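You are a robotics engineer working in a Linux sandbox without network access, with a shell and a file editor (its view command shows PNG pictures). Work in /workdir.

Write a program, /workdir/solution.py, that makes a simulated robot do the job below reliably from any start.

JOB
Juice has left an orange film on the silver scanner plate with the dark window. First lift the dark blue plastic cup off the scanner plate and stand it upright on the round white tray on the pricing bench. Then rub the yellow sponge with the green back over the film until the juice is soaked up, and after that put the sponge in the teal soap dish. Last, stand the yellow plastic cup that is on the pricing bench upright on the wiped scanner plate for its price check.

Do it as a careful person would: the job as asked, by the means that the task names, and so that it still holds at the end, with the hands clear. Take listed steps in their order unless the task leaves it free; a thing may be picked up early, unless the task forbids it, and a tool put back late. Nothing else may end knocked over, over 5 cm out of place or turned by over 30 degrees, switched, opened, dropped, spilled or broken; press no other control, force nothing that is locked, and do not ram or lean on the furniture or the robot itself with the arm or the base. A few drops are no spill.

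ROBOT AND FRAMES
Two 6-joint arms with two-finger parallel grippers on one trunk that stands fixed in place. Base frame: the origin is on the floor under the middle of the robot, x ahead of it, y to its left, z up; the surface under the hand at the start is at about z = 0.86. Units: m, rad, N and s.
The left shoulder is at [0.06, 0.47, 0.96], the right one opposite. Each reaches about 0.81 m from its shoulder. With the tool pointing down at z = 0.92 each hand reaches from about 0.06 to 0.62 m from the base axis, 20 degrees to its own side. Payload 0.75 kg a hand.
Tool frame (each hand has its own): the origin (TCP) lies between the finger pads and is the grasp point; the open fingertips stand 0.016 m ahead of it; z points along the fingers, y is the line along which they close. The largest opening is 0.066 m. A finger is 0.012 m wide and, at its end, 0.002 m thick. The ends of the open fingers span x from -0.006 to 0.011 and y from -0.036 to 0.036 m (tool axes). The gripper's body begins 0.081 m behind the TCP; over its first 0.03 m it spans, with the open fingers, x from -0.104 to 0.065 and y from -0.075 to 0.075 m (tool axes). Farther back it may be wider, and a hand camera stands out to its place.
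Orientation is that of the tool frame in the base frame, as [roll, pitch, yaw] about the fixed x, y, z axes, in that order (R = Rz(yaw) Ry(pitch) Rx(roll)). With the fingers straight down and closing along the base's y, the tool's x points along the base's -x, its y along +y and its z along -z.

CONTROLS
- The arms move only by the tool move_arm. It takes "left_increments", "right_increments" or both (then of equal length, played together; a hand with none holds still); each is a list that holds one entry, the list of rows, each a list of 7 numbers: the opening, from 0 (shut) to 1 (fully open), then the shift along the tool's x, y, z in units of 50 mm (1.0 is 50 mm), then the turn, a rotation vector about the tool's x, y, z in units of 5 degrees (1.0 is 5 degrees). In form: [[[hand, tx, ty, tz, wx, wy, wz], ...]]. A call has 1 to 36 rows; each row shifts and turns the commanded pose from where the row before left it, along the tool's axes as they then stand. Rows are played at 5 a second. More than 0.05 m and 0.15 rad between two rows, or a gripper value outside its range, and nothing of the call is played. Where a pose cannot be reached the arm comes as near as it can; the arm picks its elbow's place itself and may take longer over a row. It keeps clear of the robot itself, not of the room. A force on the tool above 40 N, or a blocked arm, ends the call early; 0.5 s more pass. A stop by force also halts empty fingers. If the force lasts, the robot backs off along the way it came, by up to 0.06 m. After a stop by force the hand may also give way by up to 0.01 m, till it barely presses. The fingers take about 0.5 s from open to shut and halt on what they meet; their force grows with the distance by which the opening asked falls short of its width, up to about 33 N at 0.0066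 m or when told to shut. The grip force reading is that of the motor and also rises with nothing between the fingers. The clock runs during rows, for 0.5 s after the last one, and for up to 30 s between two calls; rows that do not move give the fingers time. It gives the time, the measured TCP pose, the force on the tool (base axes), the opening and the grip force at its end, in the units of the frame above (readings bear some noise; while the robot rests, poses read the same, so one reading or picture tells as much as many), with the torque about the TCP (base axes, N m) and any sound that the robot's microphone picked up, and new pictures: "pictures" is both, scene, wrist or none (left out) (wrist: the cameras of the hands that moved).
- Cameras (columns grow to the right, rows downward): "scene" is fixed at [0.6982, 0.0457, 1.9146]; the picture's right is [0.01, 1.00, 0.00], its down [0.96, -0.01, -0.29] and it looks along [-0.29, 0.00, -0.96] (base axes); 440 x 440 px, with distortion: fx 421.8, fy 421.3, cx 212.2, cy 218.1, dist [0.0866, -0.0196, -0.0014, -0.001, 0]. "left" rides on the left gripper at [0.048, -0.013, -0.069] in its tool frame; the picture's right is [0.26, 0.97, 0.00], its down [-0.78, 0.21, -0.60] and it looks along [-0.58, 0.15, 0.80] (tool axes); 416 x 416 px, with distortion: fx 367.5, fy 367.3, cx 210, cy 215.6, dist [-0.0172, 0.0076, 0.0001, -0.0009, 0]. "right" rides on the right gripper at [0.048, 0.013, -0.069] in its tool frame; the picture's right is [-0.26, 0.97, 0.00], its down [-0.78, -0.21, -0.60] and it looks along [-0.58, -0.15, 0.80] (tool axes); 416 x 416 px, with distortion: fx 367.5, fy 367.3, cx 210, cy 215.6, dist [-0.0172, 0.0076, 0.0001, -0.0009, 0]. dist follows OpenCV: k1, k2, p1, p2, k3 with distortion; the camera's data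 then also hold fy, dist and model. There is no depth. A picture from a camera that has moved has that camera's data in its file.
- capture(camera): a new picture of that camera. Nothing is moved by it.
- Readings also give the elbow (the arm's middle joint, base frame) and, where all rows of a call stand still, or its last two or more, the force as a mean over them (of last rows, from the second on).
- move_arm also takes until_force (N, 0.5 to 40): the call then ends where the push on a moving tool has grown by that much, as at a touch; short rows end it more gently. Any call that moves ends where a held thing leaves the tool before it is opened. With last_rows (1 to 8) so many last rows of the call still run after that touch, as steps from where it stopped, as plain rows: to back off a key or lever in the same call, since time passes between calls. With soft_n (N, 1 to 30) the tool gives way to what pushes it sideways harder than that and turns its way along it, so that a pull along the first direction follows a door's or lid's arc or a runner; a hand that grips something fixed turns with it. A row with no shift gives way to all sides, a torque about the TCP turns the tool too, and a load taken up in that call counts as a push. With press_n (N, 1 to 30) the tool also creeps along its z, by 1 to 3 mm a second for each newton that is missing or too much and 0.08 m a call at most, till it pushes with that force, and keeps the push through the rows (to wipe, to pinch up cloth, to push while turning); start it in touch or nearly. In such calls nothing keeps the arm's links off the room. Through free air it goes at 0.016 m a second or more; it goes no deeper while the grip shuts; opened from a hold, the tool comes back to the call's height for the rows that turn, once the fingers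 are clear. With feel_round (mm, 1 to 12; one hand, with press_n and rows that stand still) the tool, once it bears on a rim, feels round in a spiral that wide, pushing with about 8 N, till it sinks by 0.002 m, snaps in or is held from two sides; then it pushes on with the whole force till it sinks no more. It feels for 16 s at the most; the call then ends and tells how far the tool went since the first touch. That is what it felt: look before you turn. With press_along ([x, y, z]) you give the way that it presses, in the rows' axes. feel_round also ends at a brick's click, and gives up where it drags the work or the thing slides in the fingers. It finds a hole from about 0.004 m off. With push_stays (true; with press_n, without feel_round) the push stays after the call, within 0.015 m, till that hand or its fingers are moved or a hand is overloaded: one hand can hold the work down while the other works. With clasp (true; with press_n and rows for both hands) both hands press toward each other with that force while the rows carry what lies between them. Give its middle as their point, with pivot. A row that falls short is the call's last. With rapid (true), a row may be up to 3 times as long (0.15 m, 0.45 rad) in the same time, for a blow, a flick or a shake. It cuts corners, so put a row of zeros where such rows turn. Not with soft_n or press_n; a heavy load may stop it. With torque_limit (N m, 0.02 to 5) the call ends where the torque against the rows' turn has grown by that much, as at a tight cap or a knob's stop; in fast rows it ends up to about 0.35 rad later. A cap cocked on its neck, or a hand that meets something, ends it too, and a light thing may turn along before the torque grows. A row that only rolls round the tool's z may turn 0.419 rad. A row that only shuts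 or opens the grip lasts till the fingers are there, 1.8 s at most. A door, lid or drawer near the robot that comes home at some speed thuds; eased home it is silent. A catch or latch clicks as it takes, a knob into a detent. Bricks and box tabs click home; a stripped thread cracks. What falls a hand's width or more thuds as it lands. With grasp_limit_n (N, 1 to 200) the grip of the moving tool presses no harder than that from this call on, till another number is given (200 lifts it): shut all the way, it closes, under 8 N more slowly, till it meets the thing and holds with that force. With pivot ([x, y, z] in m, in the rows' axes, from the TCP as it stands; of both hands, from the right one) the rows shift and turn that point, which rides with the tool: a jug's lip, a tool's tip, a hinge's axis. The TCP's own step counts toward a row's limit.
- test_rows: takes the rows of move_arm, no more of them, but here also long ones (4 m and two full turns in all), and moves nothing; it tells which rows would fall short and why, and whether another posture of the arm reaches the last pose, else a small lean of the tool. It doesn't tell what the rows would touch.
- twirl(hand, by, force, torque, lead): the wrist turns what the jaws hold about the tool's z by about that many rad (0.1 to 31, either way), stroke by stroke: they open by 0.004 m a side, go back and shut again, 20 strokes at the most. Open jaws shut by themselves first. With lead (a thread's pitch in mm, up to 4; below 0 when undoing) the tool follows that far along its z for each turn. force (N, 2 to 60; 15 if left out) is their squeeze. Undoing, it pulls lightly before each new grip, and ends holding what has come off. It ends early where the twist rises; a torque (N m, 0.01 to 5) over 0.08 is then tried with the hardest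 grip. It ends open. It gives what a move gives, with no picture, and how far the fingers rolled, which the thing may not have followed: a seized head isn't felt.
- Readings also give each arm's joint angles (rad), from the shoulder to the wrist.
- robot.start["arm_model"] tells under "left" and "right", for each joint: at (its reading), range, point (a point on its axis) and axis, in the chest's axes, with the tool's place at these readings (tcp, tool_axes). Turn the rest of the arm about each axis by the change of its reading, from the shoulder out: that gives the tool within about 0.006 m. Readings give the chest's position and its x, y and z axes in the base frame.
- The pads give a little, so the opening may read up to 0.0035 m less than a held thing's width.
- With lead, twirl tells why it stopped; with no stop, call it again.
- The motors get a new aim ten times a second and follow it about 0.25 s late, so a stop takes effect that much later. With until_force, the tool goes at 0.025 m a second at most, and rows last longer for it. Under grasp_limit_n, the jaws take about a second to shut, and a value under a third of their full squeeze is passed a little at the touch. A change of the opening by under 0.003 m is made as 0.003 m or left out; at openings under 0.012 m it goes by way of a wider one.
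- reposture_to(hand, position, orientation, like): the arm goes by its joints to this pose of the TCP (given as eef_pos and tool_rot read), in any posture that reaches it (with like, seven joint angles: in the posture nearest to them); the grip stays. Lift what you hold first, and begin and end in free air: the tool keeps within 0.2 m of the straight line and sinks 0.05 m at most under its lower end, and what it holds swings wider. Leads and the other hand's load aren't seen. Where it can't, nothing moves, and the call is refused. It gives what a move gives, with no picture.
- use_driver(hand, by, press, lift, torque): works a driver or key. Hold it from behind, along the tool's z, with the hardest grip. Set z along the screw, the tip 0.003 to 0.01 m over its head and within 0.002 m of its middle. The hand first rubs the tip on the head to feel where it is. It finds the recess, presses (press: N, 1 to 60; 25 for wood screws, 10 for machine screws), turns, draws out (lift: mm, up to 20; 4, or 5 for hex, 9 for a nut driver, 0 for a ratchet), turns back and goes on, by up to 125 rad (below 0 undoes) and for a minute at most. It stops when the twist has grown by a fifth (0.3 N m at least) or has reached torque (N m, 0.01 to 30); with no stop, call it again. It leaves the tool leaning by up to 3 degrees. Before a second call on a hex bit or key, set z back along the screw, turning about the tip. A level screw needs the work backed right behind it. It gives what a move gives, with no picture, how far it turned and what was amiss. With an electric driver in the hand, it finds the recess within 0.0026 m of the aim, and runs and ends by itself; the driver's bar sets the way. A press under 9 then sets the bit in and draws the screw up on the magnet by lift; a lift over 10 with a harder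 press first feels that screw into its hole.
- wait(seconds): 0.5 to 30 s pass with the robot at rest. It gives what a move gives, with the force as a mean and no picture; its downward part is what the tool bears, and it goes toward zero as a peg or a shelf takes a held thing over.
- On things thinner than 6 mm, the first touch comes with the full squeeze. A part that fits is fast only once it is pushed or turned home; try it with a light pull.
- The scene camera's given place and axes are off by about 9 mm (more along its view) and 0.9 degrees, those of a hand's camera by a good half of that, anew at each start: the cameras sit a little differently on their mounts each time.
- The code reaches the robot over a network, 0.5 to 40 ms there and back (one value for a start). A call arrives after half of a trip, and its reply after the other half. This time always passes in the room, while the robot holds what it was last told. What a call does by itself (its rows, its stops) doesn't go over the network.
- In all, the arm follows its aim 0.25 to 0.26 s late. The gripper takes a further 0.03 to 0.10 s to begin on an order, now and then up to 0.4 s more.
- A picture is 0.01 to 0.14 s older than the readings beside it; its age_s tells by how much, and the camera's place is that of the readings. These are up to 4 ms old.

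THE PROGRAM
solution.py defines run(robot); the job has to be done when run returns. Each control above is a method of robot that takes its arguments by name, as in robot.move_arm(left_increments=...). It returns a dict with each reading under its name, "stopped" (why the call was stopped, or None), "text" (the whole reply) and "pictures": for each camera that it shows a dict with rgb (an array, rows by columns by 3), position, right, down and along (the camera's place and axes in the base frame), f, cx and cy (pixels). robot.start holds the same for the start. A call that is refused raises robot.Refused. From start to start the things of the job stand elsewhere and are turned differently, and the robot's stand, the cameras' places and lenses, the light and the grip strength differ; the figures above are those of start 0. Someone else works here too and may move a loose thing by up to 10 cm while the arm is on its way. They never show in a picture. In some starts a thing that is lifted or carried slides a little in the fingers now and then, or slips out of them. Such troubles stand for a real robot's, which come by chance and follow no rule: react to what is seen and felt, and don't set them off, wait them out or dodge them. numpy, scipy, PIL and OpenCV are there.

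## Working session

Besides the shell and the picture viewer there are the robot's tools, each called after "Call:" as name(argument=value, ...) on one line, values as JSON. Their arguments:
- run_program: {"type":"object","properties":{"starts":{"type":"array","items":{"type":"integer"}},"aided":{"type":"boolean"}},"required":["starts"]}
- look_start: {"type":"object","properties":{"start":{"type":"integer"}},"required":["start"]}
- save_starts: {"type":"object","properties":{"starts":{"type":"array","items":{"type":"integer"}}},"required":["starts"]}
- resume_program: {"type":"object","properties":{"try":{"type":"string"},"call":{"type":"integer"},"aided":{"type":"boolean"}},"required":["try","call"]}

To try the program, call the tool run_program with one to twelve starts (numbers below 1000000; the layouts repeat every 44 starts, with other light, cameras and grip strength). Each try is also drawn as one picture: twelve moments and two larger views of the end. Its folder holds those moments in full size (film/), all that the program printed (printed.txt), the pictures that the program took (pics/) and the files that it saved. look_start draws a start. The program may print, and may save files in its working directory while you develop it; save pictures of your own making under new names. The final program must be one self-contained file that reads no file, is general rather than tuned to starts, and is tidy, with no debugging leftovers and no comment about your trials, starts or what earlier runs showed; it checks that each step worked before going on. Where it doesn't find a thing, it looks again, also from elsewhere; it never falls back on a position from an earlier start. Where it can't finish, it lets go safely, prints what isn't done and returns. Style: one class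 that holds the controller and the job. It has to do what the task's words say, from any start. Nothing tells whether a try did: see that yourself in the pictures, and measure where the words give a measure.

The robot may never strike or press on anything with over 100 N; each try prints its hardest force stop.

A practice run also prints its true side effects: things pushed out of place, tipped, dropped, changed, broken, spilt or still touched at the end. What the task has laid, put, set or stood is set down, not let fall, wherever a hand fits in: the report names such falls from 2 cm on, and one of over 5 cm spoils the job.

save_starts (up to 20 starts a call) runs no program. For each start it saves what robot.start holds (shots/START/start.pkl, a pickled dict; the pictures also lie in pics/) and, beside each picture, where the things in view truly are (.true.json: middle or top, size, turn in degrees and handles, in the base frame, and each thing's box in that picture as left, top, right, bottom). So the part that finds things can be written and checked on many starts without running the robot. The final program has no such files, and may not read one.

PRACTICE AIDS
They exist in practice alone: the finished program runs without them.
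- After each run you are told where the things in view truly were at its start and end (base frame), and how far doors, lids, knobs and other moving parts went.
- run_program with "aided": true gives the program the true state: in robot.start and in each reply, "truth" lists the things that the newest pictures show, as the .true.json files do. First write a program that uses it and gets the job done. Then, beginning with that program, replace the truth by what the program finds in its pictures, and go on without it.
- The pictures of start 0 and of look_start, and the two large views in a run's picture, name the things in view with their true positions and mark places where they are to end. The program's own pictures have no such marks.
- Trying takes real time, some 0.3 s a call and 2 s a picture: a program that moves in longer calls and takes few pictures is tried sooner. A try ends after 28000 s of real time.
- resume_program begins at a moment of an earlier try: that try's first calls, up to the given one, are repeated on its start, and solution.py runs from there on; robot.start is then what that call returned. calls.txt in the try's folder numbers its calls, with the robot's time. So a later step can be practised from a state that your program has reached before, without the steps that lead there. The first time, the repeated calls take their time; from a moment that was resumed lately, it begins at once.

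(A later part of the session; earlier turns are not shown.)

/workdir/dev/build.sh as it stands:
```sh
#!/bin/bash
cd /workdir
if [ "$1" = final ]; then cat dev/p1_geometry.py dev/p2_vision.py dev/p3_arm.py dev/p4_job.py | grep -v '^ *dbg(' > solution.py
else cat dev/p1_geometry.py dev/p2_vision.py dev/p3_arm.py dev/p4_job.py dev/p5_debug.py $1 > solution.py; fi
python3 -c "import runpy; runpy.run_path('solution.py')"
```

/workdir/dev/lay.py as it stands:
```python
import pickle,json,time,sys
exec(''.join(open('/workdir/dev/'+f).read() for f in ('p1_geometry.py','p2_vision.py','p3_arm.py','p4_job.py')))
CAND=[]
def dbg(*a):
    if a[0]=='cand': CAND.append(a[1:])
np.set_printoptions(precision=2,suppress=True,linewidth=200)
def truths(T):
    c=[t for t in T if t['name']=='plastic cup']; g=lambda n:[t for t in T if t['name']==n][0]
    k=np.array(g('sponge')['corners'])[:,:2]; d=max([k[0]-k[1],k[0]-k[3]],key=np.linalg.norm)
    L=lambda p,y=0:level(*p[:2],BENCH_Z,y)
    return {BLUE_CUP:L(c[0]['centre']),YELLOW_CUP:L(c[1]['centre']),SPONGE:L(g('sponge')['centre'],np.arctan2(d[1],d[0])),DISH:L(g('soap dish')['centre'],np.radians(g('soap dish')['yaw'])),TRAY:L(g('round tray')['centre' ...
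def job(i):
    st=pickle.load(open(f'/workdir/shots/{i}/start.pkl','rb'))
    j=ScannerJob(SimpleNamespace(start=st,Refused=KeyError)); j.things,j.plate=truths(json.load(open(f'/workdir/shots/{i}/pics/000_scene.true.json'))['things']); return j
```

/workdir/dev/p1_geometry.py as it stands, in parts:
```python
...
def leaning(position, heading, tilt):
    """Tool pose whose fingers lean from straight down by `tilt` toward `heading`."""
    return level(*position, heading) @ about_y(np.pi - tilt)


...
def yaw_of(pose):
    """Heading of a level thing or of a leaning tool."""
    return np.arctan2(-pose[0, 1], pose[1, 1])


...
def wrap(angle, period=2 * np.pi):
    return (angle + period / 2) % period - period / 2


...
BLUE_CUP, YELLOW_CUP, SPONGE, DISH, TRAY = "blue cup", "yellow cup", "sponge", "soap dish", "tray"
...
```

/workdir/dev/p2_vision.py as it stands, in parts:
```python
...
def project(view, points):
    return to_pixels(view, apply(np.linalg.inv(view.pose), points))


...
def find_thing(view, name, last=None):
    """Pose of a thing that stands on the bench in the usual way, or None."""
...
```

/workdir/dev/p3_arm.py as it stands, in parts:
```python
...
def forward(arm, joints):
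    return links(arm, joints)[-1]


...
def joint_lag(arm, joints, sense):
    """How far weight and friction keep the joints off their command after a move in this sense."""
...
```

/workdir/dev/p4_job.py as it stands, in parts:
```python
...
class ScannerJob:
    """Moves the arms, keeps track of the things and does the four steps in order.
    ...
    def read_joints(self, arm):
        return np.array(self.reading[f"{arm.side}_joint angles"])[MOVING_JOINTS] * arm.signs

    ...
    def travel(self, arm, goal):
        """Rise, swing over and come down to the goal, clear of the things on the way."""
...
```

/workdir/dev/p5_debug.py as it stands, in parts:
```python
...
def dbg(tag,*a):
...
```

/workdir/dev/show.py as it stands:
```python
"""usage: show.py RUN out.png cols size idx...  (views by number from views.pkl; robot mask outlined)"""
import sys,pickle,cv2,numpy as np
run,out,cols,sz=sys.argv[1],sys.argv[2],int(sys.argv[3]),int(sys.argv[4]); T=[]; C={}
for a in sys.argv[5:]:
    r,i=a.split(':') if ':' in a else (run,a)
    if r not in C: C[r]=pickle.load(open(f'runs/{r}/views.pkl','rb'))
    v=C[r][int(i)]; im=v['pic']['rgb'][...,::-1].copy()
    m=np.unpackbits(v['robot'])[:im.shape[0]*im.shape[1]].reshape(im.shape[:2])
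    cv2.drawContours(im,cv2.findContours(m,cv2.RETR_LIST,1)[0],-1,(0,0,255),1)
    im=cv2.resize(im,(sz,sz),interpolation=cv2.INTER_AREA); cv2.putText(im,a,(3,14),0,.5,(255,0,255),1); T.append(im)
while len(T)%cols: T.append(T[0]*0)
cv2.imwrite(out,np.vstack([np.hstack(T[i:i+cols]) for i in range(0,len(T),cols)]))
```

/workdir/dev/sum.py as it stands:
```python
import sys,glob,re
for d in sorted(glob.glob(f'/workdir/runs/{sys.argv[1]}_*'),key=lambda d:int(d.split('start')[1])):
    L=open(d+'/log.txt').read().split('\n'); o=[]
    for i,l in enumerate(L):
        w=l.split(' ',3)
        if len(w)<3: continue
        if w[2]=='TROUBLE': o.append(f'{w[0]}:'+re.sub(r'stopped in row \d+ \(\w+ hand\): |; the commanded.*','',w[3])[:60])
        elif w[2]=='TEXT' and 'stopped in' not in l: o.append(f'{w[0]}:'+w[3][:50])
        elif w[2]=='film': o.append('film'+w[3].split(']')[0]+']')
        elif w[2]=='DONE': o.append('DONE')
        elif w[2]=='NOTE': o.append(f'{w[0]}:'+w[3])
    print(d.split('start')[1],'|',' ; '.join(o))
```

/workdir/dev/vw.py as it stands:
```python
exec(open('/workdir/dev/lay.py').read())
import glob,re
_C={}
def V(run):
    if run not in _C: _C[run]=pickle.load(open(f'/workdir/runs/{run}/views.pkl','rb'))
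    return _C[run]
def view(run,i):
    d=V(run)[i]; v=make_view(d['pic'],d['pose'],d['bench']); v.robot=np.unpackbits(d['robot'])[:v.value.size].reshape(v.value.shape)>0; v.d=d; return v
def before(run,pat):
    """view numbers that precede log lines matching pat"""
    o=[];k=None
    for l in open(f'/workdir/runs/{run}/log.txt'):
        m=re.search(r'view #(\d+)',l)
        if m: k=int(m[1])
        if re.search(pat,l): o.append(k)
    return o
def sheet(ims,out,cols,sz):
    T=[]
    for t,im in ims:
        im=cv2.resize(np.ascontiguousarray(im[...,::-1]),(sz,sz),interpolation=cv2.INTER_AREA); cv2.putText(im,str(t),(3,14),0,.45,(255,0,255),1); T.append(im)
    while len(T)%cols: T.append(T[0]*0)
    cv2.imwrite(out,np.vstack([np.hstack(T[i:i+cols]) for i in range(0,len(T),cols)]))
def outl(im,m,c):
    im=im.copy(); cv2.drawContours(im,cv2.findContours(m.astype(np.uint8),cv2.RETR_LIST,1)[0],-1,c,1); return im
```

```bash
cd /workdir; python3 dev/sum.py 011; grep -h release runs/011_*/log.txt | awk '{printf "%.2f/%.2f ",$4,$5}'; echo; grep -A26 'STEP the juice' runs/011_start23/log.txt | tail -18 | cut -c1-140;  grep -A46 'STEP the juice' runs/011_start23/log.txt | tail -20 | cut -c1-140
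```

```text
6 | film[660 776] ; film[0 0 0] ; DONE
7 | film[668 778] ; film[0 0 0] ; DONE
11 | 41:the blue cup is no longer where it was ; film[1708 1986] ; film[0 0 0] ; 169:the yellow cup has stuck between the fingers ; DONE
19 | film[658 774] ; film[0 0 0] ; DONE
20 | film[694 783] ; film[0 0 0] ; DONE
23 | film[545 769] ; 74:a finger has not come down beside the sponge ; 78:the sponge was not found
24 | film[816 886] ; film[0 0 0] ; 124:the yellow cup is not in the hand ; DONE
26 | film[649 789] ; film[0 0 0] ; 119:the soap dish was not found
28 | film[575 777] ; film[0 0 0] ; 109:the sponge was not found
31 | film[575 783] ; film[0 0 0] ; DONE
35 | 46:right arm: the held thing left the tool ; 55:the blue cup is no longer where it was ; film[2082 2369] ; 101:a finger has not come down beside the sponge ; 127:the sponge is not in the hand ; 149:the sponge is not in the hand ; 173:the sponge is not in the hand ; 190:a finger has not come down beside the sponge ; 203:a finger has not come down beside the sponge
37 | film[657 769] ; film[0 0 0] ; 130:left arm: the force on the tool passed its limit at 40 N (th ; 131:['stops so far: 1, the hardest at 40 N'] ; 132:['stops so far: 1, the hardest at 40 N'] ; DONE
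0.55/0.72 0.60/0.74 0.63/0.92 0.55/0.53 0.71/0.91 0.32/0.89 0.53/0.74 0.40/0.60 0.38/0.90 0.42/0.52 0.71/0.84 0.44/0.70 0.47/0.91 0.47/0.75 0.41/0.92 0.55/0.82 0.69/0.84 0.49/0.88 0.67/0.83 0.36/0.96 0.66/0.84 0.48/0.80 0.35/0.76 0.20/0.88 0.56/0.75 0.69/0.88 0.08/0.93 0.35/0.45 0.63/0.89 0.22/0.90 0.66/0.80 
70 177s view #23 right 
70 177s find sponge [1] (403 -39 862 y78)
71 181s follow r 15 (415 -43 909 y78) e[-0.1 -1.1 -3.3] r0.2 F[2 2 5] w66.1/0
72 181s view #24 right 
72 181s look 0
73 185s follow r 18 (394 -38 890 y78) e[1.0 0.9 -2.0] r0.3 F[1 1 8] w66.1/0
74 185s view #25 right sp(392 -44 883 top910)
74 185s TROUBLE a finger has not come down beside the sponge
75 189s follow r 14 (395 -38 1045 y78) e[1.1 0.1 -5.5] r0.4 F[0 1 -9] w66.1/0
77 200s follow r 48 (221 -673 1066 y-52) e[-0.9 -0.5 -4.4] r0.5 F[9 -8 4] w66.1/0
78 200s view #26 scene sp(206 -670 1058 top1107)
78 200s find soap dish [0.98] (322 114 860 y8)
78 200s find blue cup [0.86] (366 -434 860 y4)
78 200s find yellow cup [0.96] (545 243 860 y-2)
78 200s find sponge [0.22 0.21 0.21] (521 -538 860 y-6)
78 200s survey tr(351 -428 860 y-0) so(322 114 860 y8) bl(368 -433 866 y4) ye(545 243 860 y-2)
78 200s STEP the juice is not wiped up
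78 200s TROUBLE the sponge was not found
68 175s find sponge [0.93] (402 -41 860 y78)
69 177s follow r 7 (402 -43 914 y77) e[0.1 0.0 -3.9] r0.4 F[-10 -11 2] w66.1/0
70 177s view #23 right 
70 177s find sponge [1] (403 -39 862 y78)
71 181s follow r 15 (415 -43 909 y78) e[-0.1 -1.1 -3.3] r0.2 F[2 2 5] w66.1/0
72 181s view #24 right 
72 181s look 0
73 185s follow r 18 (394 -38 890 y78) e[1.0 0.9 -2.0] r0.3 F[1 1 8] w66.1/0
74 185s view #25 right sp(392 -44 883 top910)
74 185s TROUBLE a finger has not come down beside the sponge
75 189s follow r 14 (395 -38 1045 y78) e[1.1 0.1 -5.5] r0.4 F[0 1 -9] w66.1/0
77 200s follow r 48 (221 -673 1066 y-52) e[-0.9 -0.5 -4.4] r0.5 F[9 -8 4] w66.1/0
78 200s view #26 scene sp(206 -670 1058 top1107)
78 200s find soap dish [0.98] (322 114 860 y8)
78 200s find blue cup [0.86] (366 -434 860 y4)
78 200s find yellow cup [0.96] (545 243 860 y-2)
78 200s find sponge [0.22 0.21 0.21] (521 -538 860 y-6)
78 200s survey tr(351 -428 860 y-0) so(322 114 860 y8) bl(368 -433 866 y4) ye(545 243 860 y-2)
78 200s STEP the juice is not wiped up
78 200s TROUBLE the sponge was not found
```

```bash
cd /workdir; tail -9 runs/011_start26/log.txt | cut -c1-150; tail -9 runs/011_start28/log.txt | cut -c1-150; echo; awk '$1>=94 && $1<=128' runs/011_start35/log.txt | grep -v 'look 0\|find \(soap\|blue\|yellow\)' | cut -c1-130
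```

```text
118 312s follow l 45 (220 671 1070 y52) e[-2.6 -0.5 0.0] r0.3 F[8 8 4] w66.0/0
119 312s view #39 scene 
119 312s find soap dish [0.44 0.64 0.64] (426 385 860 y74)
119 312s find blue cup [0.94] (447 -193 860 y1)
119 312s find yellow cup [0.95] (604 318 860 y5)
119 312s find sponge [0.74 0.74 0.74 0.22 0.22 0.2 0.38 0.39 0.38 0.07 0.19 0.07] (425 387 860 y72)
119 312s survey tr(449 -181 860 y-0) bl(447 -192 866 y1) ye(604 318 860 y5) sp(425 387 860 y72)
119 312s STEP the sponge is not in the soap dish
119 312s TROUBLE the soap dish was not found
108 266s follow l 36 (221 673 1067 y52) e[-1.0 0.0 -3.3] r0.7 F[9 7 2] w65.9/0
109 266s view #38 scene sp(379 403 892 top915)
109 266s find soap dish [0.27 0.4 0.25] (370 415 860 y72)
109 266s find blue cup [0.86] (303 -226 860 y-2)
109 266s find yellow cup [0.96] (686 374 860 y5)
109 266s find sponge [0.65 0.63 0.63 0.05 0.05 0.05] (378 419 860 y62)
109 266s survey tr(339 -249 860 y-0) bl(305 -227 866 y-2) ye(686 374 860 y5)
109 266s STEP the sponge is not in the soap dish
109 266s TROUBLE the sponge was not found

94 240s follow l 7 (367 10 915 y-100) e[1.5 -2.7 -3.6] r0.7 F[-10 11 2] w65.5/0
95 240s view #31 left 
95 240s find sponge [0.94] (369 12 862 y-100)
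96 244s follow l 15 (377 13 906 y-100) e[-0.8 -3.9 -6.2] r0.8 F[2 -2 6] w65.5/0
97 245s settle l 0 (379 13 911 y-100) e[-0.6 -2.6 -1.6] r0.4 F[5 -5 -6] w65.5/0
98 245s view #32 left 
99 249s follow l 18 (359 16 886 y-100) e[-0.4 -2.9 -5.0] r0.5 F[3 -1 5] w65.8/0
100 250s settle l 0 (359 15 889 y-100) e[-0.1 -2.5 -2.7] r0.3 F[1 -2 -8] w65.5/0
101 250s view #33 left sp(355 14 876 top892)
101 250s TROUBLE a finger has not come down beside the sponge
102 254s follow l 14 (360 15 1048 y-100) e[0.6 -1.7 -2.3] r0.6 F[1 0 -8] w65.5/0
104 265s follow l 52 (222 674 1069 y51) e[0.5 0.5 -1.2] r0.8 F[8 8 5] w65.5/0
105 265s view #34 scene 
105 265s find sponge [0.93 0.21 0.24 0.24] (360 14 860 y78)
105 265s survey tr(390 -226 860 y-0) so(352 336 860 y42) bl(367 -183 866 y4) ye(597 295 860 y4) sp(360 14 860 y78)
105 265s STEP the juice is not wiped up
107 278s follow l 52 (373 89 937 y-102) e[0.7 -3.2 -1.7] r0.5 F[2 -1 6] w65.5/0
108 278s view #35 left 
108 278s find sponge [0.86 0.44 0.86 0.86] (359 10 860 y-102)
109 280s follow l 7 (357 13 916 y-102) e[-0.4 -1.9 -2.4] r0.8 F[-10 12 2] w65.5/0
110 280s view #36 left 
110 280s find sponge [0.94] (360 13 863 y-102)
111 284s follow l 15 (368 14 910 y-102) e[-0.4 -3.6 -3.3] r0.4 F[2 -2 5] w65.5/0
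112 285s settle l 0 (368 13 909 y-102) e[0.3 -2.9 -4.2] r0.7 F[-14 11 1] w65.5/0
113 286s settle l 0 (370 14 912 y-102) e[-0.7 -1.1 -0.9] r0.4 F[2 -2 -7] w65.5/0
114 286s view #37 left 
115 290s follow l 18 (349 16 889 y-102) e[1.3 -2.9 -3.3] r0.6 F[3 -1 6] w65.5/0
116 291s settle l 0 (352 16 892 y-102) e[1.5 0.1 -0.2] r0.4 F[0 -1 -8] w65.5/0
117 291s view #38 left sp(348 16 877 top894)
118 293s open l 0.0 (353 15 896 y-101) e[1.7 0.9 3.5] r0.4 F[1 -2 -6] w48.8/5
119 295s follow l 3 (350 16 922 y-102) e[1.2 -1.6 -0.0] r0.3 F[-1 -1 -8] w47.6/5
120 295s view #39 left sp(347 16 905 top923)
120 295s holds 0.646 (350 14 893 y-102)
121 302s follow l 33 (555 40 910 y-20) e[-3.2 -1.0 -6.0] r0.5 F[3 -2 6] w47.6/5
122 302s view #40 left sp(553 41 894 top911)
122 302s holds 0.692 (557 40 881 y-20)
125 319s follow l 75 (611 25 891 y-19) e[0.4 3.5 4.8] r0.6 F[-15 20 6] w47.6/6
126 320s follow l 3 (606 21 919 y-20) e[-3.3 -1.8 -2.8] r0.5 F[0 0 -8] w47.6/5
127 320s view #41 left sp(603 22 902 top920)
127 320s holds 0.497 (607 21 889 y-20)
127 320s TROUBLE the sponge is not in the hand
128 320s view #42 left 
128 320s holds 0.511 (607 21 889 y-20)
```

```bash
cd /workdir; cat > /tmp/s.py <<'E'
exec(open('dev/vw.py').read())
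ims=[]
for r,i in(('011_start23',23),('011_start23',24),('011_start23',25),('011_start35',31),('011_start35',33),('011_start35',41)):
    v=view(r,i); ims.append((f'{r[9:]}:{i}',outl(v.d['pic']['rgb'],v.masks[SPONGE],(255,0,0))))
    if r.endswith('35'): print(v.d['bench'],[ (v.hue[y,x].round(),v.saturation[y,x].round(2),v.value[y,x].round(2)) for y,x in((100,200),(180,200),(230,220))])
for r,i in(('011_start26',39),('011_start28',38),('011_start24',-1),('011_start19',-1)):
    v=view(r,i); T=[t for t in v.d['truth'] if t['name']=='sponge'][0]
    x,y=project(v,np.array(T['centre'])).astype(int); cut=lambda a,k:cv2.resize(a[y-35:y+35,x-35:x+35],(280,280),interpolation=k)
    ims.append((f'{r[9:]}:{i}',outl(outl(cut(v.d['pic']['rgb'],1),cut(v.masks[DISH].astype(np.uint8),0),(255,0,0)),cut(v.masks[SPONGE].astype(np.uint8),0),(255,255,0))))
sheet(ims,'/tmp/a10.png',5,280)
E
python3 /tmp/s.py
```

```text
[149.57 144.48 138.14] [(np.float32(145.0), np.float32(0.25), np.float32(0.41)), (np.float32(151.0), np.float32(0.19), np.float32(0.81)), (np.float32(223.0), np.float32(0.61), np.float32(0.87))]
[149.57 144.48 138.14] [(np.float32(48.0), np.float32(0.52), np.float32(0.69)), (np.float32(136.0), np.float32(0.43), np.float32(0.24)), (np.float32(139.0), np.float32(0.21), np.float32(0.26))]
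[149.57 144.48 138.14] [(np.float32(48.0), np.float32(0.51), np.float32(0.6)), (np.float32(147.0), np.float32(0.18), np.float32(0.4)), (np.float32(161.0), np.float32(0.14), np.float32(0.77))]
```

View /tmp/a10.png

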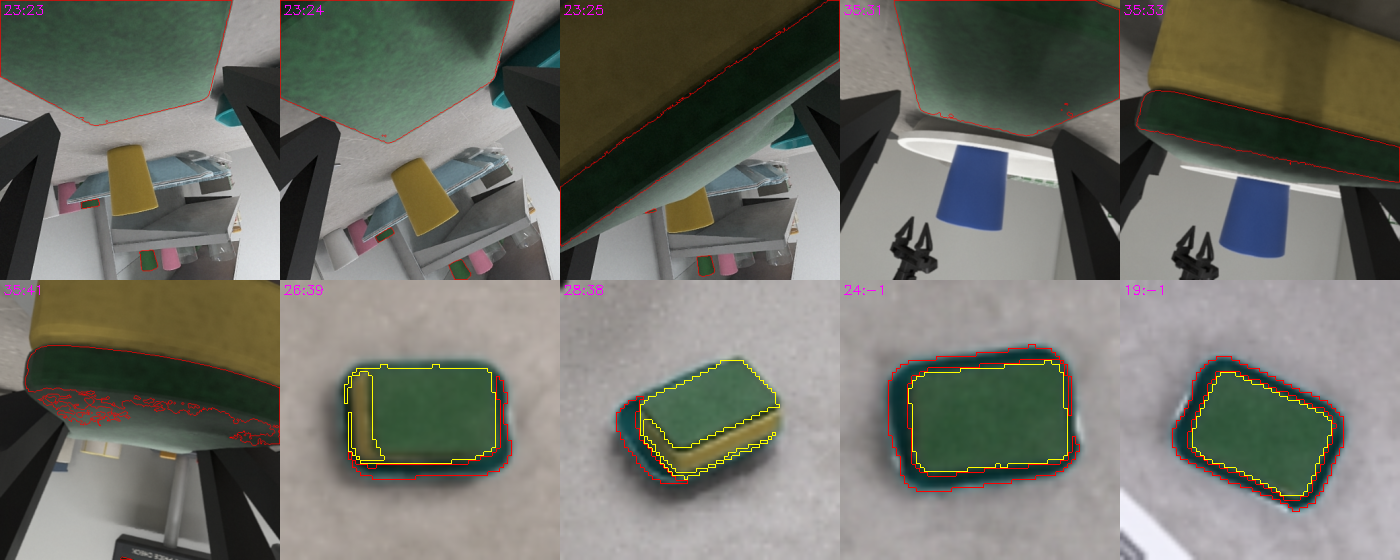

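```bash
cd /workdir; awk '$1>=120 && $1<=128' runs/011_start24/log.txt | grep -v 'look 0' | cut -c1-130; echo; awk '$1>=42 && $1<=56' runs/011_start35/log.txt | grep -v 'look 0\|find \(soap\|spo\|yellow\)' | cut -c1-130; echo; awk '$1>=127 && $1<=132' runs/011_start37/log.txt | cut -c1-150; grep -h holds runs/011_*/log.txt | awk '{printf "%.2f ",$4}'
```

```text
120 298s open l 0.0 (696 376 943 y9) e[2.3 2.1 -2.9] r0.4 F[8 -2 7] w7.3/19
121 300s follow l 3 (695 376 975 y9) e[1.5 1.9 -0.4] r0.4 F[1 0 -9] w5.9/17
122 300s view #42 left pl(705 338 944 t8)
122 300s holds 0.937 (691 344 891 y9)
123 304s follow l 17 (655 191 988 y-8) e[2.5 -0.2 -2.6] r0.2 F[12 -5 6] w2.0/16
124 304s view #43 left pl(666 151 926 t7)
124 304s holds 0.829 (642 162 904 y-8)
124 304s TROUBLE the yellow cup is not in the hand
125 304s view #44 left 
125 304s holds 0.829 (642 162 904 y-8)
126 305s open l 0.5 (654 192 988 y-8) e[1.9 0.0 -3.3] r0.2 F[-13 7 -3] w33.0/0
127 307s follow l 5 (646 195 1049 y-8) e[0.7 -0.7 -0.8] r0.1 F[-4 2 -10] w33.0/0

42 116s view #13 right 
42 116s find blue cup [0.97] (563 -11 864 y26)
43 118s follow r 5 (583 -37 956 y23) e[0.8 -0.1 -0.7] r0.4 F[2 2 6] w32.9/0
44 118s view #14 right 
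45 120s open r 0.0 (583 -38 953 y22) e[0.5 -1.5 -3.8] r0.5 F[-10 -9 1] w8.7/17
46 122s TEXT stopped in row 5 (right hand): the held thing left the tool; the commanded pose is now the measured one
46 122s TROUBLE right arm: stopped in row 5 (right hand): the held thing left the tool; the commanded pose is now the measured one
47 122s view #15 right pl(594 24 912 t0)
47 122s holds 0.602 (562 -8 895 y23)
48 123s open r 0.5 (582 -34 988 y23) e[-0.0 0.1 -0.0] r0.1 F[-6 -4 -1] w32.9/0
49 126s follow r 6 (582 -34 1060 y23) e[0.7 0.8 10.3] r1.8 F[-15 -12 -7] w32.9/0
51 139s follow r 59 (220 -675 1063 y-51) e[-0.1 -2.3 -6.6] r2.3 F[8 -9 5] w66.0/0
52 139s view #16 scene 
52 139s find blue cup [0.97] (602 26 860 y-3)
52 139s survey tr(388 -223 860 y-0) so(352 336 860 y42) bl(601 25 862 y-3) ye(597 295 860 y4) sp(371 12 860 y80)
52 139s STEP the blue cup is not on the tray
54 151s follow r 51 (525 -49 1028 y62) e[1.7 0.7 18.3] r2.2 F[2 0 6] w66.0/0
55 151s view #17 right pl(624 77 912 t0)
55 151s find blue cup [0.99] (624 66 861 y70)
55 151s TROUBLE the blue cup is no longer where it was
56 152s follow r 4 (522 -51 1070 y62) e[-1.0 2.5 19.6] r2.5 F[2 3 -8] w66.0/0

127 310s follow l 5 (653 91 995 y-16) e[1.3 -0.4 -2.1] r0.1 F[-2 2 -10] w32.6/0
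128 310s view #45 left pl(650 58 912 t0)
128 310s release 0.558 0.748
129 312s follow l 5 (652 92 1047 y-15) e[1.5 -0.4 -3.1] r0.2 F[-29 22 -9] w65.6/0
130 313s TEXT stopped in row 4 (left hand): the force on the tool passed its limit at 40 N (the readings are from after the 
130 313s TROUBLE left arm: stopped in row 4 (left hand): the force on the tool passed its limit at 40 N (the readings are from after the stop); the co
131 321s TEXT ['stops so far: 1, the hardest at 40 N']
132 326s TEXT ['stops so far: 1, the hardest at 40 N']
132 326s follow l 56 (223 673 1066 y51) e[-0.1 -1.5 -4.3] r1.6 F[8 10 6] w65.6/0
0.96 0.95 0.78 0.78 0.99 0.99 0.99 0.99 0.99 0.84 0.85 0.45 0.97 0.97 0.96 0.97 0.94 0.94 0.94 0.97 0.97 0.95 0.90 0.94 0.96 0.91 0.89 0.87 0.95 0.95 0.92 0.88 0.94 0.90 0.98 0.98 0.98 0.98 0.97 0.94 0.83 0.83 0.91 0.91 0.97 0.98 0.93 0.93 0.93 0.93 0.99 0.99 0.99 0.99 0.99 0.99 0.99 0.94 0.92 0.86 0.88 0.96 0.96 0.90 0.90 0.90 1.00 1.00 0.60 1.00 1.00 0.65 0.69 0.50 0.51 0.52 0.52 0.64 0.59 0.57 0.91 0.88 0.91 0.89 0.84 0.84 0.84 0.97 0.97 0.94 0.90 0.80 0.81 0.76 0.75 0.74 0.75 0.94 0.93 0.98 0.95 0.93 0.91 0.81 0.83 0.81 1.00 1.00 
```

```bash
cd /workdir; cat > /tmp/t.py <<'E'
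exec(open('dev/vw.py').read())
for d in sorted(glob.glob('runs/01[01]_*')):
    r=d[5:]; i=before(r,' survey ')[0]; v=view(r,i); T,pl=truths(v.d['truth']); o=f"{r:12} plate{((v.d['plate']-pl)[:2,3]*1e3).round()} {np.degrees(wrap(yaw_of(v.d['plate']),np.pi)):.1f}"
    for n in (DISH,SPONGE,TRAY):
        p=find_thing(v,n); o+=f' {n[:3]}{((p-T[n])[:2,3]*1e3).round()}'+(f'{np.degrees(wrap(yaw_of(p)-yaw_of(T[n]),np.pi)):.0f}' if n!=TRAY else '')
    print(o); _C.clear()
E
python3 /tmp/t.py
```

```text
010_start0   plate[1. 7.] 0.3 soa[2. 4.]0 spo[1. 4.]1 tra[5. 6.]
010_start10  plate[ 4. -0.] -0.5 soa[6. 2.]-1 spo[2. 3.]-0 tra[ 1. -0.]
010_start11  plate[-0.  7.] 0.1 soa[-0.  9.]-1 spo[-2.  8.]-1 tra[-5.  7.]
010_start4   plate[-4.  6.] 0.4 soa[-4.  2.]0 spo[-4.  3.]1 tra[2. 5.]
010_start6   plate[ 6. -3.] 0.5 soa[ 5. -5.]0 spo[ 5. -6.]-0 tra[ 8. -7.]
010_start7   plate[2. 3.] 0.4 soa[-1. -1.]1 spo[ 2. -0.]1 tra[5. 4.]
010_start8   plate[1. 5.] 0.3 soa[1. 2.]0 spo[-1.  0.]2 tra[6. 5.]
010_start9   plate[1. 2.] -0.0 soa[1. 4.]1 spo[-2.  5.]0 tra[2. 1.]
011_start11  plate[-0.  7.] 0.2 soa[-0.  9.]-1 spo[-2.  8.]-0 tra[0. 7.]
011_start19  plate[10.  3.] -0.1 soa[8. 4.]0 spo[7. 4.]-1 tra[8. 5.]
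011_start20  plate[-3.  6.] -0.0 soa[-2.  5.]1 spo[-1.  6.]0 tra[-1.  4.]
011_start23  plate[0. 6.] 0.9 soa[-2.  2.]0 spo[-1.  3.]0 tra[7. 1.]
011_start24  plate[-3.  4.] 0.0 soa[-5.  3.]0 spo[-5.  3.]0 tra[-3. -4.]
011_start26  plate[-7.  0.] 0.2 soa[-8.  0.]-0 spo[-7. -1.]-0 tra[-4. -3.]
011_start28  plate[0. 2.] -0.4 soa[0. 8.]-2 spo[-1.  5.]-0 tra[-4. -0.]
011_start31  plate[-4. -3.] 0.0 soa[-5. -3.]-0 spo[-4. -4.]-0 tra[-2. -5.]
011_start35  plate[4. 0.] 0.6 soa[ 3. -3.]0 spo[ 5. -0.]1 tra[ 5. -3.]
011_start37  plate[-1. -2.] -0.5 soa[ 1. -2.]-0 spo[-1.  1.]-0 tra[-0. -2.]
011_start6   plate[3. 2.] 0.5 soa[ 1. -0.]0 spo[ 2. -1.]-0 tra[ 5. -2.]
011_start7   plate[2. 4.] 0.4 soa[-1. -1.]1 spo[2. 0.]1 tra[6. 4.]
```

```bash
cd /workdir; cat > /tmp/u.py <<'E'
exec(open('dev/vw.py').read())
for d in sorted(glob.glob('runs/01[01]_*')):
    r=d[5:]; L=open(d+'/log.txt').read().split('\n'); o=r[:4]+r[9:]; w=0
    for l in L:
        m=re.search(r' w([\d.]+)/',l); w=float(m[1]) if m else w
        m=re.search(r'view #(\d+)',l); k=int(m[1]) if m else k if 'k' in dir() else 0
        if 'plan' in l: o+=' |'+l.split()[-3]+':'
        m=re.search(r'holds \S+ \((\S+) (\S+) (\S+)',l)
        if m and w<20:
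            p=np.array([float(x) for x in m.groups()])/1e3+(0,0,.05)
            T=[t for t in V(r)[k]['truth'] if t['name']=='plastic cup']
            if T: t=min(T,key=lambda t:np.linalg.norm(t['centre']-p)); o+=f" z{(t['centre'][2]-p[2])*1e3:.0f}t{t['tilt']}w{w:.0f}"
    print(o); _C.clear()
E
python3 /tmp/u.py; python3 dev/show.py x /tmp/a11.png 5 270 011_start24:42 011_start24:43 011_start6:15 011_start6:16 011_start28:15 011_start28:16 011_start26:15 011_start26:16 011_start7:16 011_start35:15; head -c 900 runs/011_start37/calls.txt | head -5; grep -n '^ *130' -A1 runs/011_start37/calls.txt | cut -c1-500
```

```text
010_0 |45: z2t8w6 z-0t8w6 |30:
010_10 |50: z-1t1w6 z1t1w6 |35: |50: z-1t1w6 z-2t4w5
010_11 |45: z4t4w8 z4t4w8 |30:
010_4 |50: z-4t1w6 z-1t1w6 |30: |40: z4t7w6 z4t8w6
010_6 |30: |55: z-1t2w6 z-1t3w6 |40: |60: |60: |60: |60: |60:
010_7 |45:
010_8 |55: z-5t0w6 z-4t0w6 |35: |40: z1t4w7 z-0t4w7
010_9 |50: z1t4w6 z1t5w6 |25: |40: z4t4w7 z4t4w7
011_11 |40: |40: z-6t4w5 z-5t4w5 |30: z2t4w3 z2t4w3 |30: |40: z-1t5w6 z-2t5w6 z-50t0w0
011_19 |55: z11t15w6 z11t16w6 |30: |45: z1t4w7 z2t5w7
011_20 |40: z-5t3w6 z-4t4w6 |40: |45: z-2t6w6 z-2t6w6
011_23 |25: z-0t7w4 z1t7w4 |45:
011_24 |55: z6t8w7 z9t12w6 |25: |35: z3t8w6 z-28t7w2 z-28t7w2
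011_26 |55: z-0t2w7 z2t3w7 |35:
011_28 |55: z1t12w4 z4t12w4 |25:
011_31 |45: z-1t2w6 z-2t2w6 |15: z1t4w4 z1t4w4 |40: |50: z-1t6w6 z1t7w6
011_35 |45: z-33t0w9 |60: |55: z2t2w9 z-1t2w9 |45: |45: |45: |45: |45: |45:
011_37 |45: z-1t6w6 z-0t6w6 |40: |50: z2t5w7 z2t6w6
011_6 |30: z3t7w5 z3t7w5 |40: |60: z-1t5w6 z-2t9w6
011_7 |45: z-1t3w7 z2t6w6 |40: |50: z3t3w8 z1t6w6
1 7.8 s move_arm
2 12.1 s move_arm
3 19.8 s move_arm
4 24.5 s move_arm
5 24.5 s capture
130:130 313.2 s move_arm
131-131 320.9 s move_arm
```

View /tmp/a11.png

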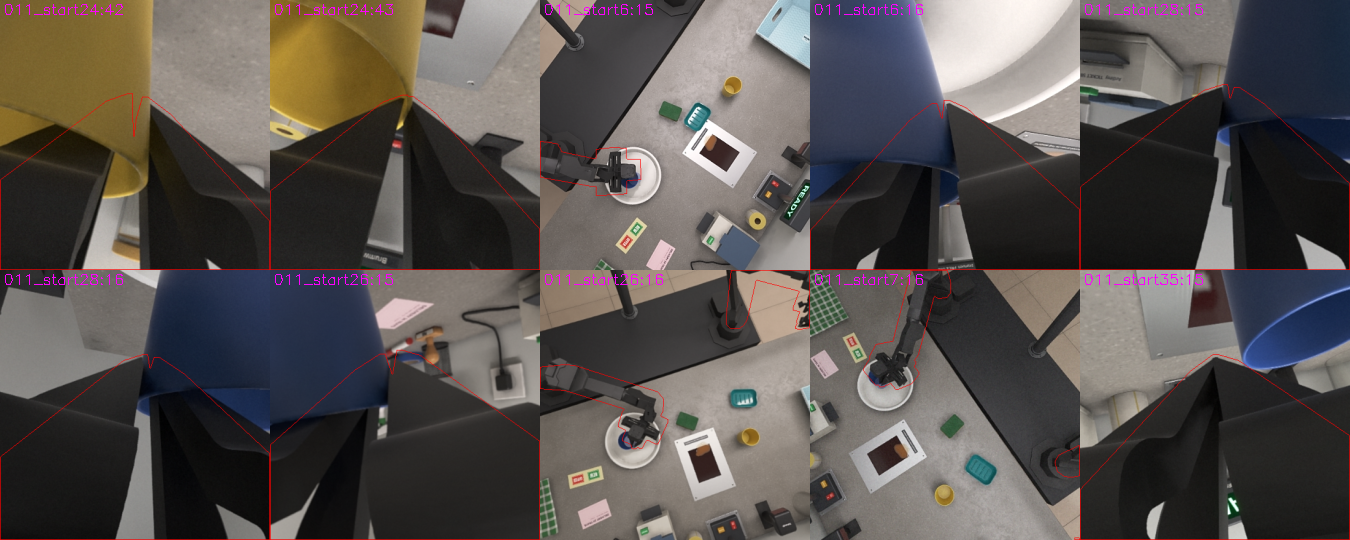

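```bash
cd /workdir; cat > dev/x3.py <<'E'

def _exp(self):
    arm=self.arms[0]; A=leaning((0.5,0.2,1.0),-0.5,0.7); B=leaning((0.35,0.5,1.0),0.2,0.3)
    def tour(tag):
        dbg('NOTE',tag); self.travel(arm,A); self.travel(arm,B); self.travel(arm,A)
    def stop():
        r=self.robot.move_arm(left_increments=[[[1,0,0,-0.3,0,0,0]]*4],until_force=2); self.reading=r
        print(r['stopped']); print([k for k in r if not k.startswith('right')])
    def rep():
        q=self.read_joints(arm); T=forward(arm,q)
        self.reading=self.robot.reposture_to(hand='left',position=T[:3,3].tolist(),orientation=Rotation.from_matrix(T[:3,:3]).as_euler('xyz').tolist(),like=list(self.reading['left_joint angles']))
        print(self.reading['text'][:200]); arm.command=arm.aim=q; arm.sense=np.zeros(6); arm.trim=np.zeros(6)
    tour('plain')
    stop(); arm.command=arm.aim=self.read_joints(arm); arm.sense=np.zeros(6); tour('as read')
    rep(); tour('reposture')
    stop(); arm.aim=self.read_joints(arm); arm.sense=np.zeros(6); arm.command=arm.aim-joint_lag(arm,arm.aim,arm.sense); tour('lag')
    stop(); rep(); tour('reposture')
ScannerJob.run=_exp
E
dev/build.sh dev/x3.py
```

```text
(no output)
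```

Call:
run_program(starts=[35], aided=true)

```text
start 35: the program ran to its end; ended at 79 s after 20 calls; force stops 0; side effects: none; picture: runs/012_start35/film.png
truly, at the start (base frame, m): plastic cup middle [0.56, -0.01, 0.912], turned -90.0 degrees; round tray middle [0.383, -0.22, 0.876], turned 104.0 degrees; sponge middle [0.366, 0.012, 0.876]; soap dish middle [0.349, 0.339, 0.872], turned -138.0 degrees; plastic cup middle [0.593, 0.294, 0.91], turned -126.0 degrees; scanner plate top [0.66, 0.05, 0.862], turned -90.0 degrees; promotion sticker middle [0.538, -0.515, 0.861], turned -94.0 degrees; tea towel middle [0.593, -0.8, 0.863], its own corners [[0.473, -0.963, 0.861], [0.478, -0.961, 0.863], [0.477, -0.954, 0.864], [0.478, -0.95, 0.866]], 27% lying open; backing card middle [0.54, -0.48, 0.86], turned -94.0 degrees; promotion sticker middle [0.542, -0.445, 0.861], turned -94.0 degrees; delivery docket middle [0.7, -0.48, 0.86], turned -86.0 degrees
truly, at the end (base frame, m): plastic cup middle [0.56, -0.01, 0.912], turned -90.0 degrees; round tray middle [0.383, -0.22, 0.876], turned 104.0 degrees; sponge middle [0.366, 0.012, 0.876]; soap dish middle [0.349, 0.339, 0.872], turned -138.0 degrees; plastic cup middle [0.593, 0.294, 0.91], turned -126.0 degrees; scanner plate top [0.66, 0.05, 0.862], turned -90.0 degrees; promotion sticker middle [0.538, -0.515, 0.861], turned -94.0 degrees; tea towel middle [0.593, -0.8, 0.863], its own corners [[0.473, -0.963, 0.861], [0.478, -0.961, 0.863], [0.477, -0.954, 0.864], [0.478, -0.95, 0.866]], 27% lying open; backing card middle [0.54, -0.48, 0.86], turned -94.0 degrees; promotion sticker middle [0.542, -0.445, 0.861], turned -94.0 degrees; barcode scanner trigger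 middle [0.906, 0.225, 0.985], turned to -0.0 degrees (shut 0.0, open 12.0); barcode scanner middle [0.94, 0.225, 0.956], turned -90.0 degrees; delivery docket middle [0.7, -0.48, 0.86], turned -86.0 degrees
truly, parts that move: barcode scanner trigger turns from 0 (shut) to 12 (open) degrees: -0 at the start, -0 to -0 on the way, -0 at the end; second label chest drawer slides from 0 (shut) to 655 (open) mm: 0 at the start, 0 to 0 on the way, 0 at the end
stopped in row 1 (left hand): the force on the tool changed by as much as was asked; the commanded pose now lies on the row's line, as far along as the tool got
['stopped', 'text', 'clock', 'left_eef_pos', 'left_tool_rot', 'left_ft_force', 'left_ft_torque', 'left_gripper_width', 'left_finger_force', 'left_joint angles', 'left_elbow', "left joints allow a turn about the tool's z of", 'chest position', 'chest axes', 'stopped in row 1 (left hand)', 'truth', 'pictures']
clock: 32.5
left_eef_pos: [0.503, 0.1989, 1.0116]
left_tool_rot: [-3.14, 0.728, 2.641]
left_ft_force: [-2.0, 1.3, 0.8]
left_ft_torque: [-0.2, -0.26, -0.06]
left_gripper_width: 0.066
left_finger_force:
stopped in row 1 (left hand): the force on the tool changed by as much as was asked; the commanded pose now lies on the row's line, as far along as the tool got
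['stopped', 'text', 'clock', 'left_eef_pos', 'left_tool_rot', 'left_ft_force', 'left_ft_torque', 'left_gripper_width', 'left_finger_force', 'left_joint angles', 'left_elbow', "left joints allow a turn about the tool's z of", 'chest position', 'chest axes', 'stopped in row 1 (left hand)', 'truth', 'pictures']
stopped in row 1 (left hand): the force on the tool changed by as much as was asked; the commanded pose now lies on the row's line, as far along as the tool got
['stopped', 'text', 'clock', 'left_eef_pos', 'left_tool_rot', 'left_ft_force', 'left_ft_torque', 'left_gripper_width', 'left_finger_force', 'left_joint angles', 'left_elbow', "left joints allow a turn about the tool's z of", 'chest position', 'chest axes', 'stopped in row 1 (left hand)', 'truth', 'pictures']
clock: 64.2
left_eef_pos: [0.4994, 0.1996, 0.9932]
left_tool_rot: [3.138, 0.691, 2.637]
left_ft_force: [-1.2, 1.1, 2.8]
left_ft_torque: [-0.2, -0.26, -0.04]
left_gripper_width: 0.066
left_finger_force
```

```bash
cd /workdir; cut -c1-100 runs/012_start35/log.txt
```

```text
0 0s NOTE plain
1 4s follow l 18 (502 201 997 y-29) e[1.1 1.7 -2.5] r0.3 F[1 -1 6] w66.0/0
2 10s follow l 26 (350 500 999 y12) e[0.3 -0.4 -1.2] r0.2 F[1 1 6] w66.0/0
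3 16s follow l 26 (500 199 998 y-29) e[0.3 -1.5 -2.0] r0.7 F[2 -1 5] w66.0/0
4 17s TEXT stopped in row 1 (left hand): the force on the tool changed by as much as was asked; the 
4 17s NOTE as read
5 20s follow l 8 (504 199 1014 y-29) e[3.6 1.2 13.7] r2.0 F[0 -1 6] w66.0/0
6 26s follow l 26 (352 499 1004 y12) e[1.8 -1.0 4.4] r2.2 F[1 0 6] w66.0/0
7 32s follow l 26 (503 199 1015 y-29) e[3.4 0.7 14.7] r1.9 F[1 -1 6] w66.0/0
8 32s NOTE reposture
9 35s follow l 7 (500 199 1001 y-29) e[0.2 -1.0 0.6] r0.2 F[2 -1 6] w66.0/0
10 41s follow l 26 (350 500 1000 y12) e[-0.3 -0.3 0.3] r0.3 F[0 0 7] w66.0/0
11 47s follow l 26 (502 201 1001 y-29) e[0.9 1.6 1.0] r0.4 F[2 -1 7] w66.0/0
12 48s TEXT stopped in row 1 (left hand): the force on the tool changed by as much as was asked; the
12 48s NOTE lag
13 50s follow l 8 (500 200 998 y-29) e[-0.1 0.1 -1.7] r0.1 F[2 -1 6] w66.0/0
14 57s follow l 26 (351 500 998 y12) e[1.2 -0.1 -1.9] r0.5 F[0 0 6] w66.0/0
15 62s follow l 26 (501 198 998 y-29) e[2.1 -0.8 -1.5] r0.4 F[2 0 6] w66.0/0
16 64s TEXT stopped in row 1 (left hand): the force on the tool changed by as much as was asked; the
17 64s NOTE reposture
18 67s follow l 8 (499 199 1000 y-29) e[-0.1 -1.0 -0.4] r0.5 F[1 0 6] w66.0/0
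19 73s follow l 26 (350 500 1000 y12) e[-0.1 0.3 0.1] r0.2 F[0 0 6] w66.0/0
20 79s follow l 26 (501 200 1002 y-29) e[0.4 0.8 2.3] r0.4 F[2 0 6] w66.0/0
```

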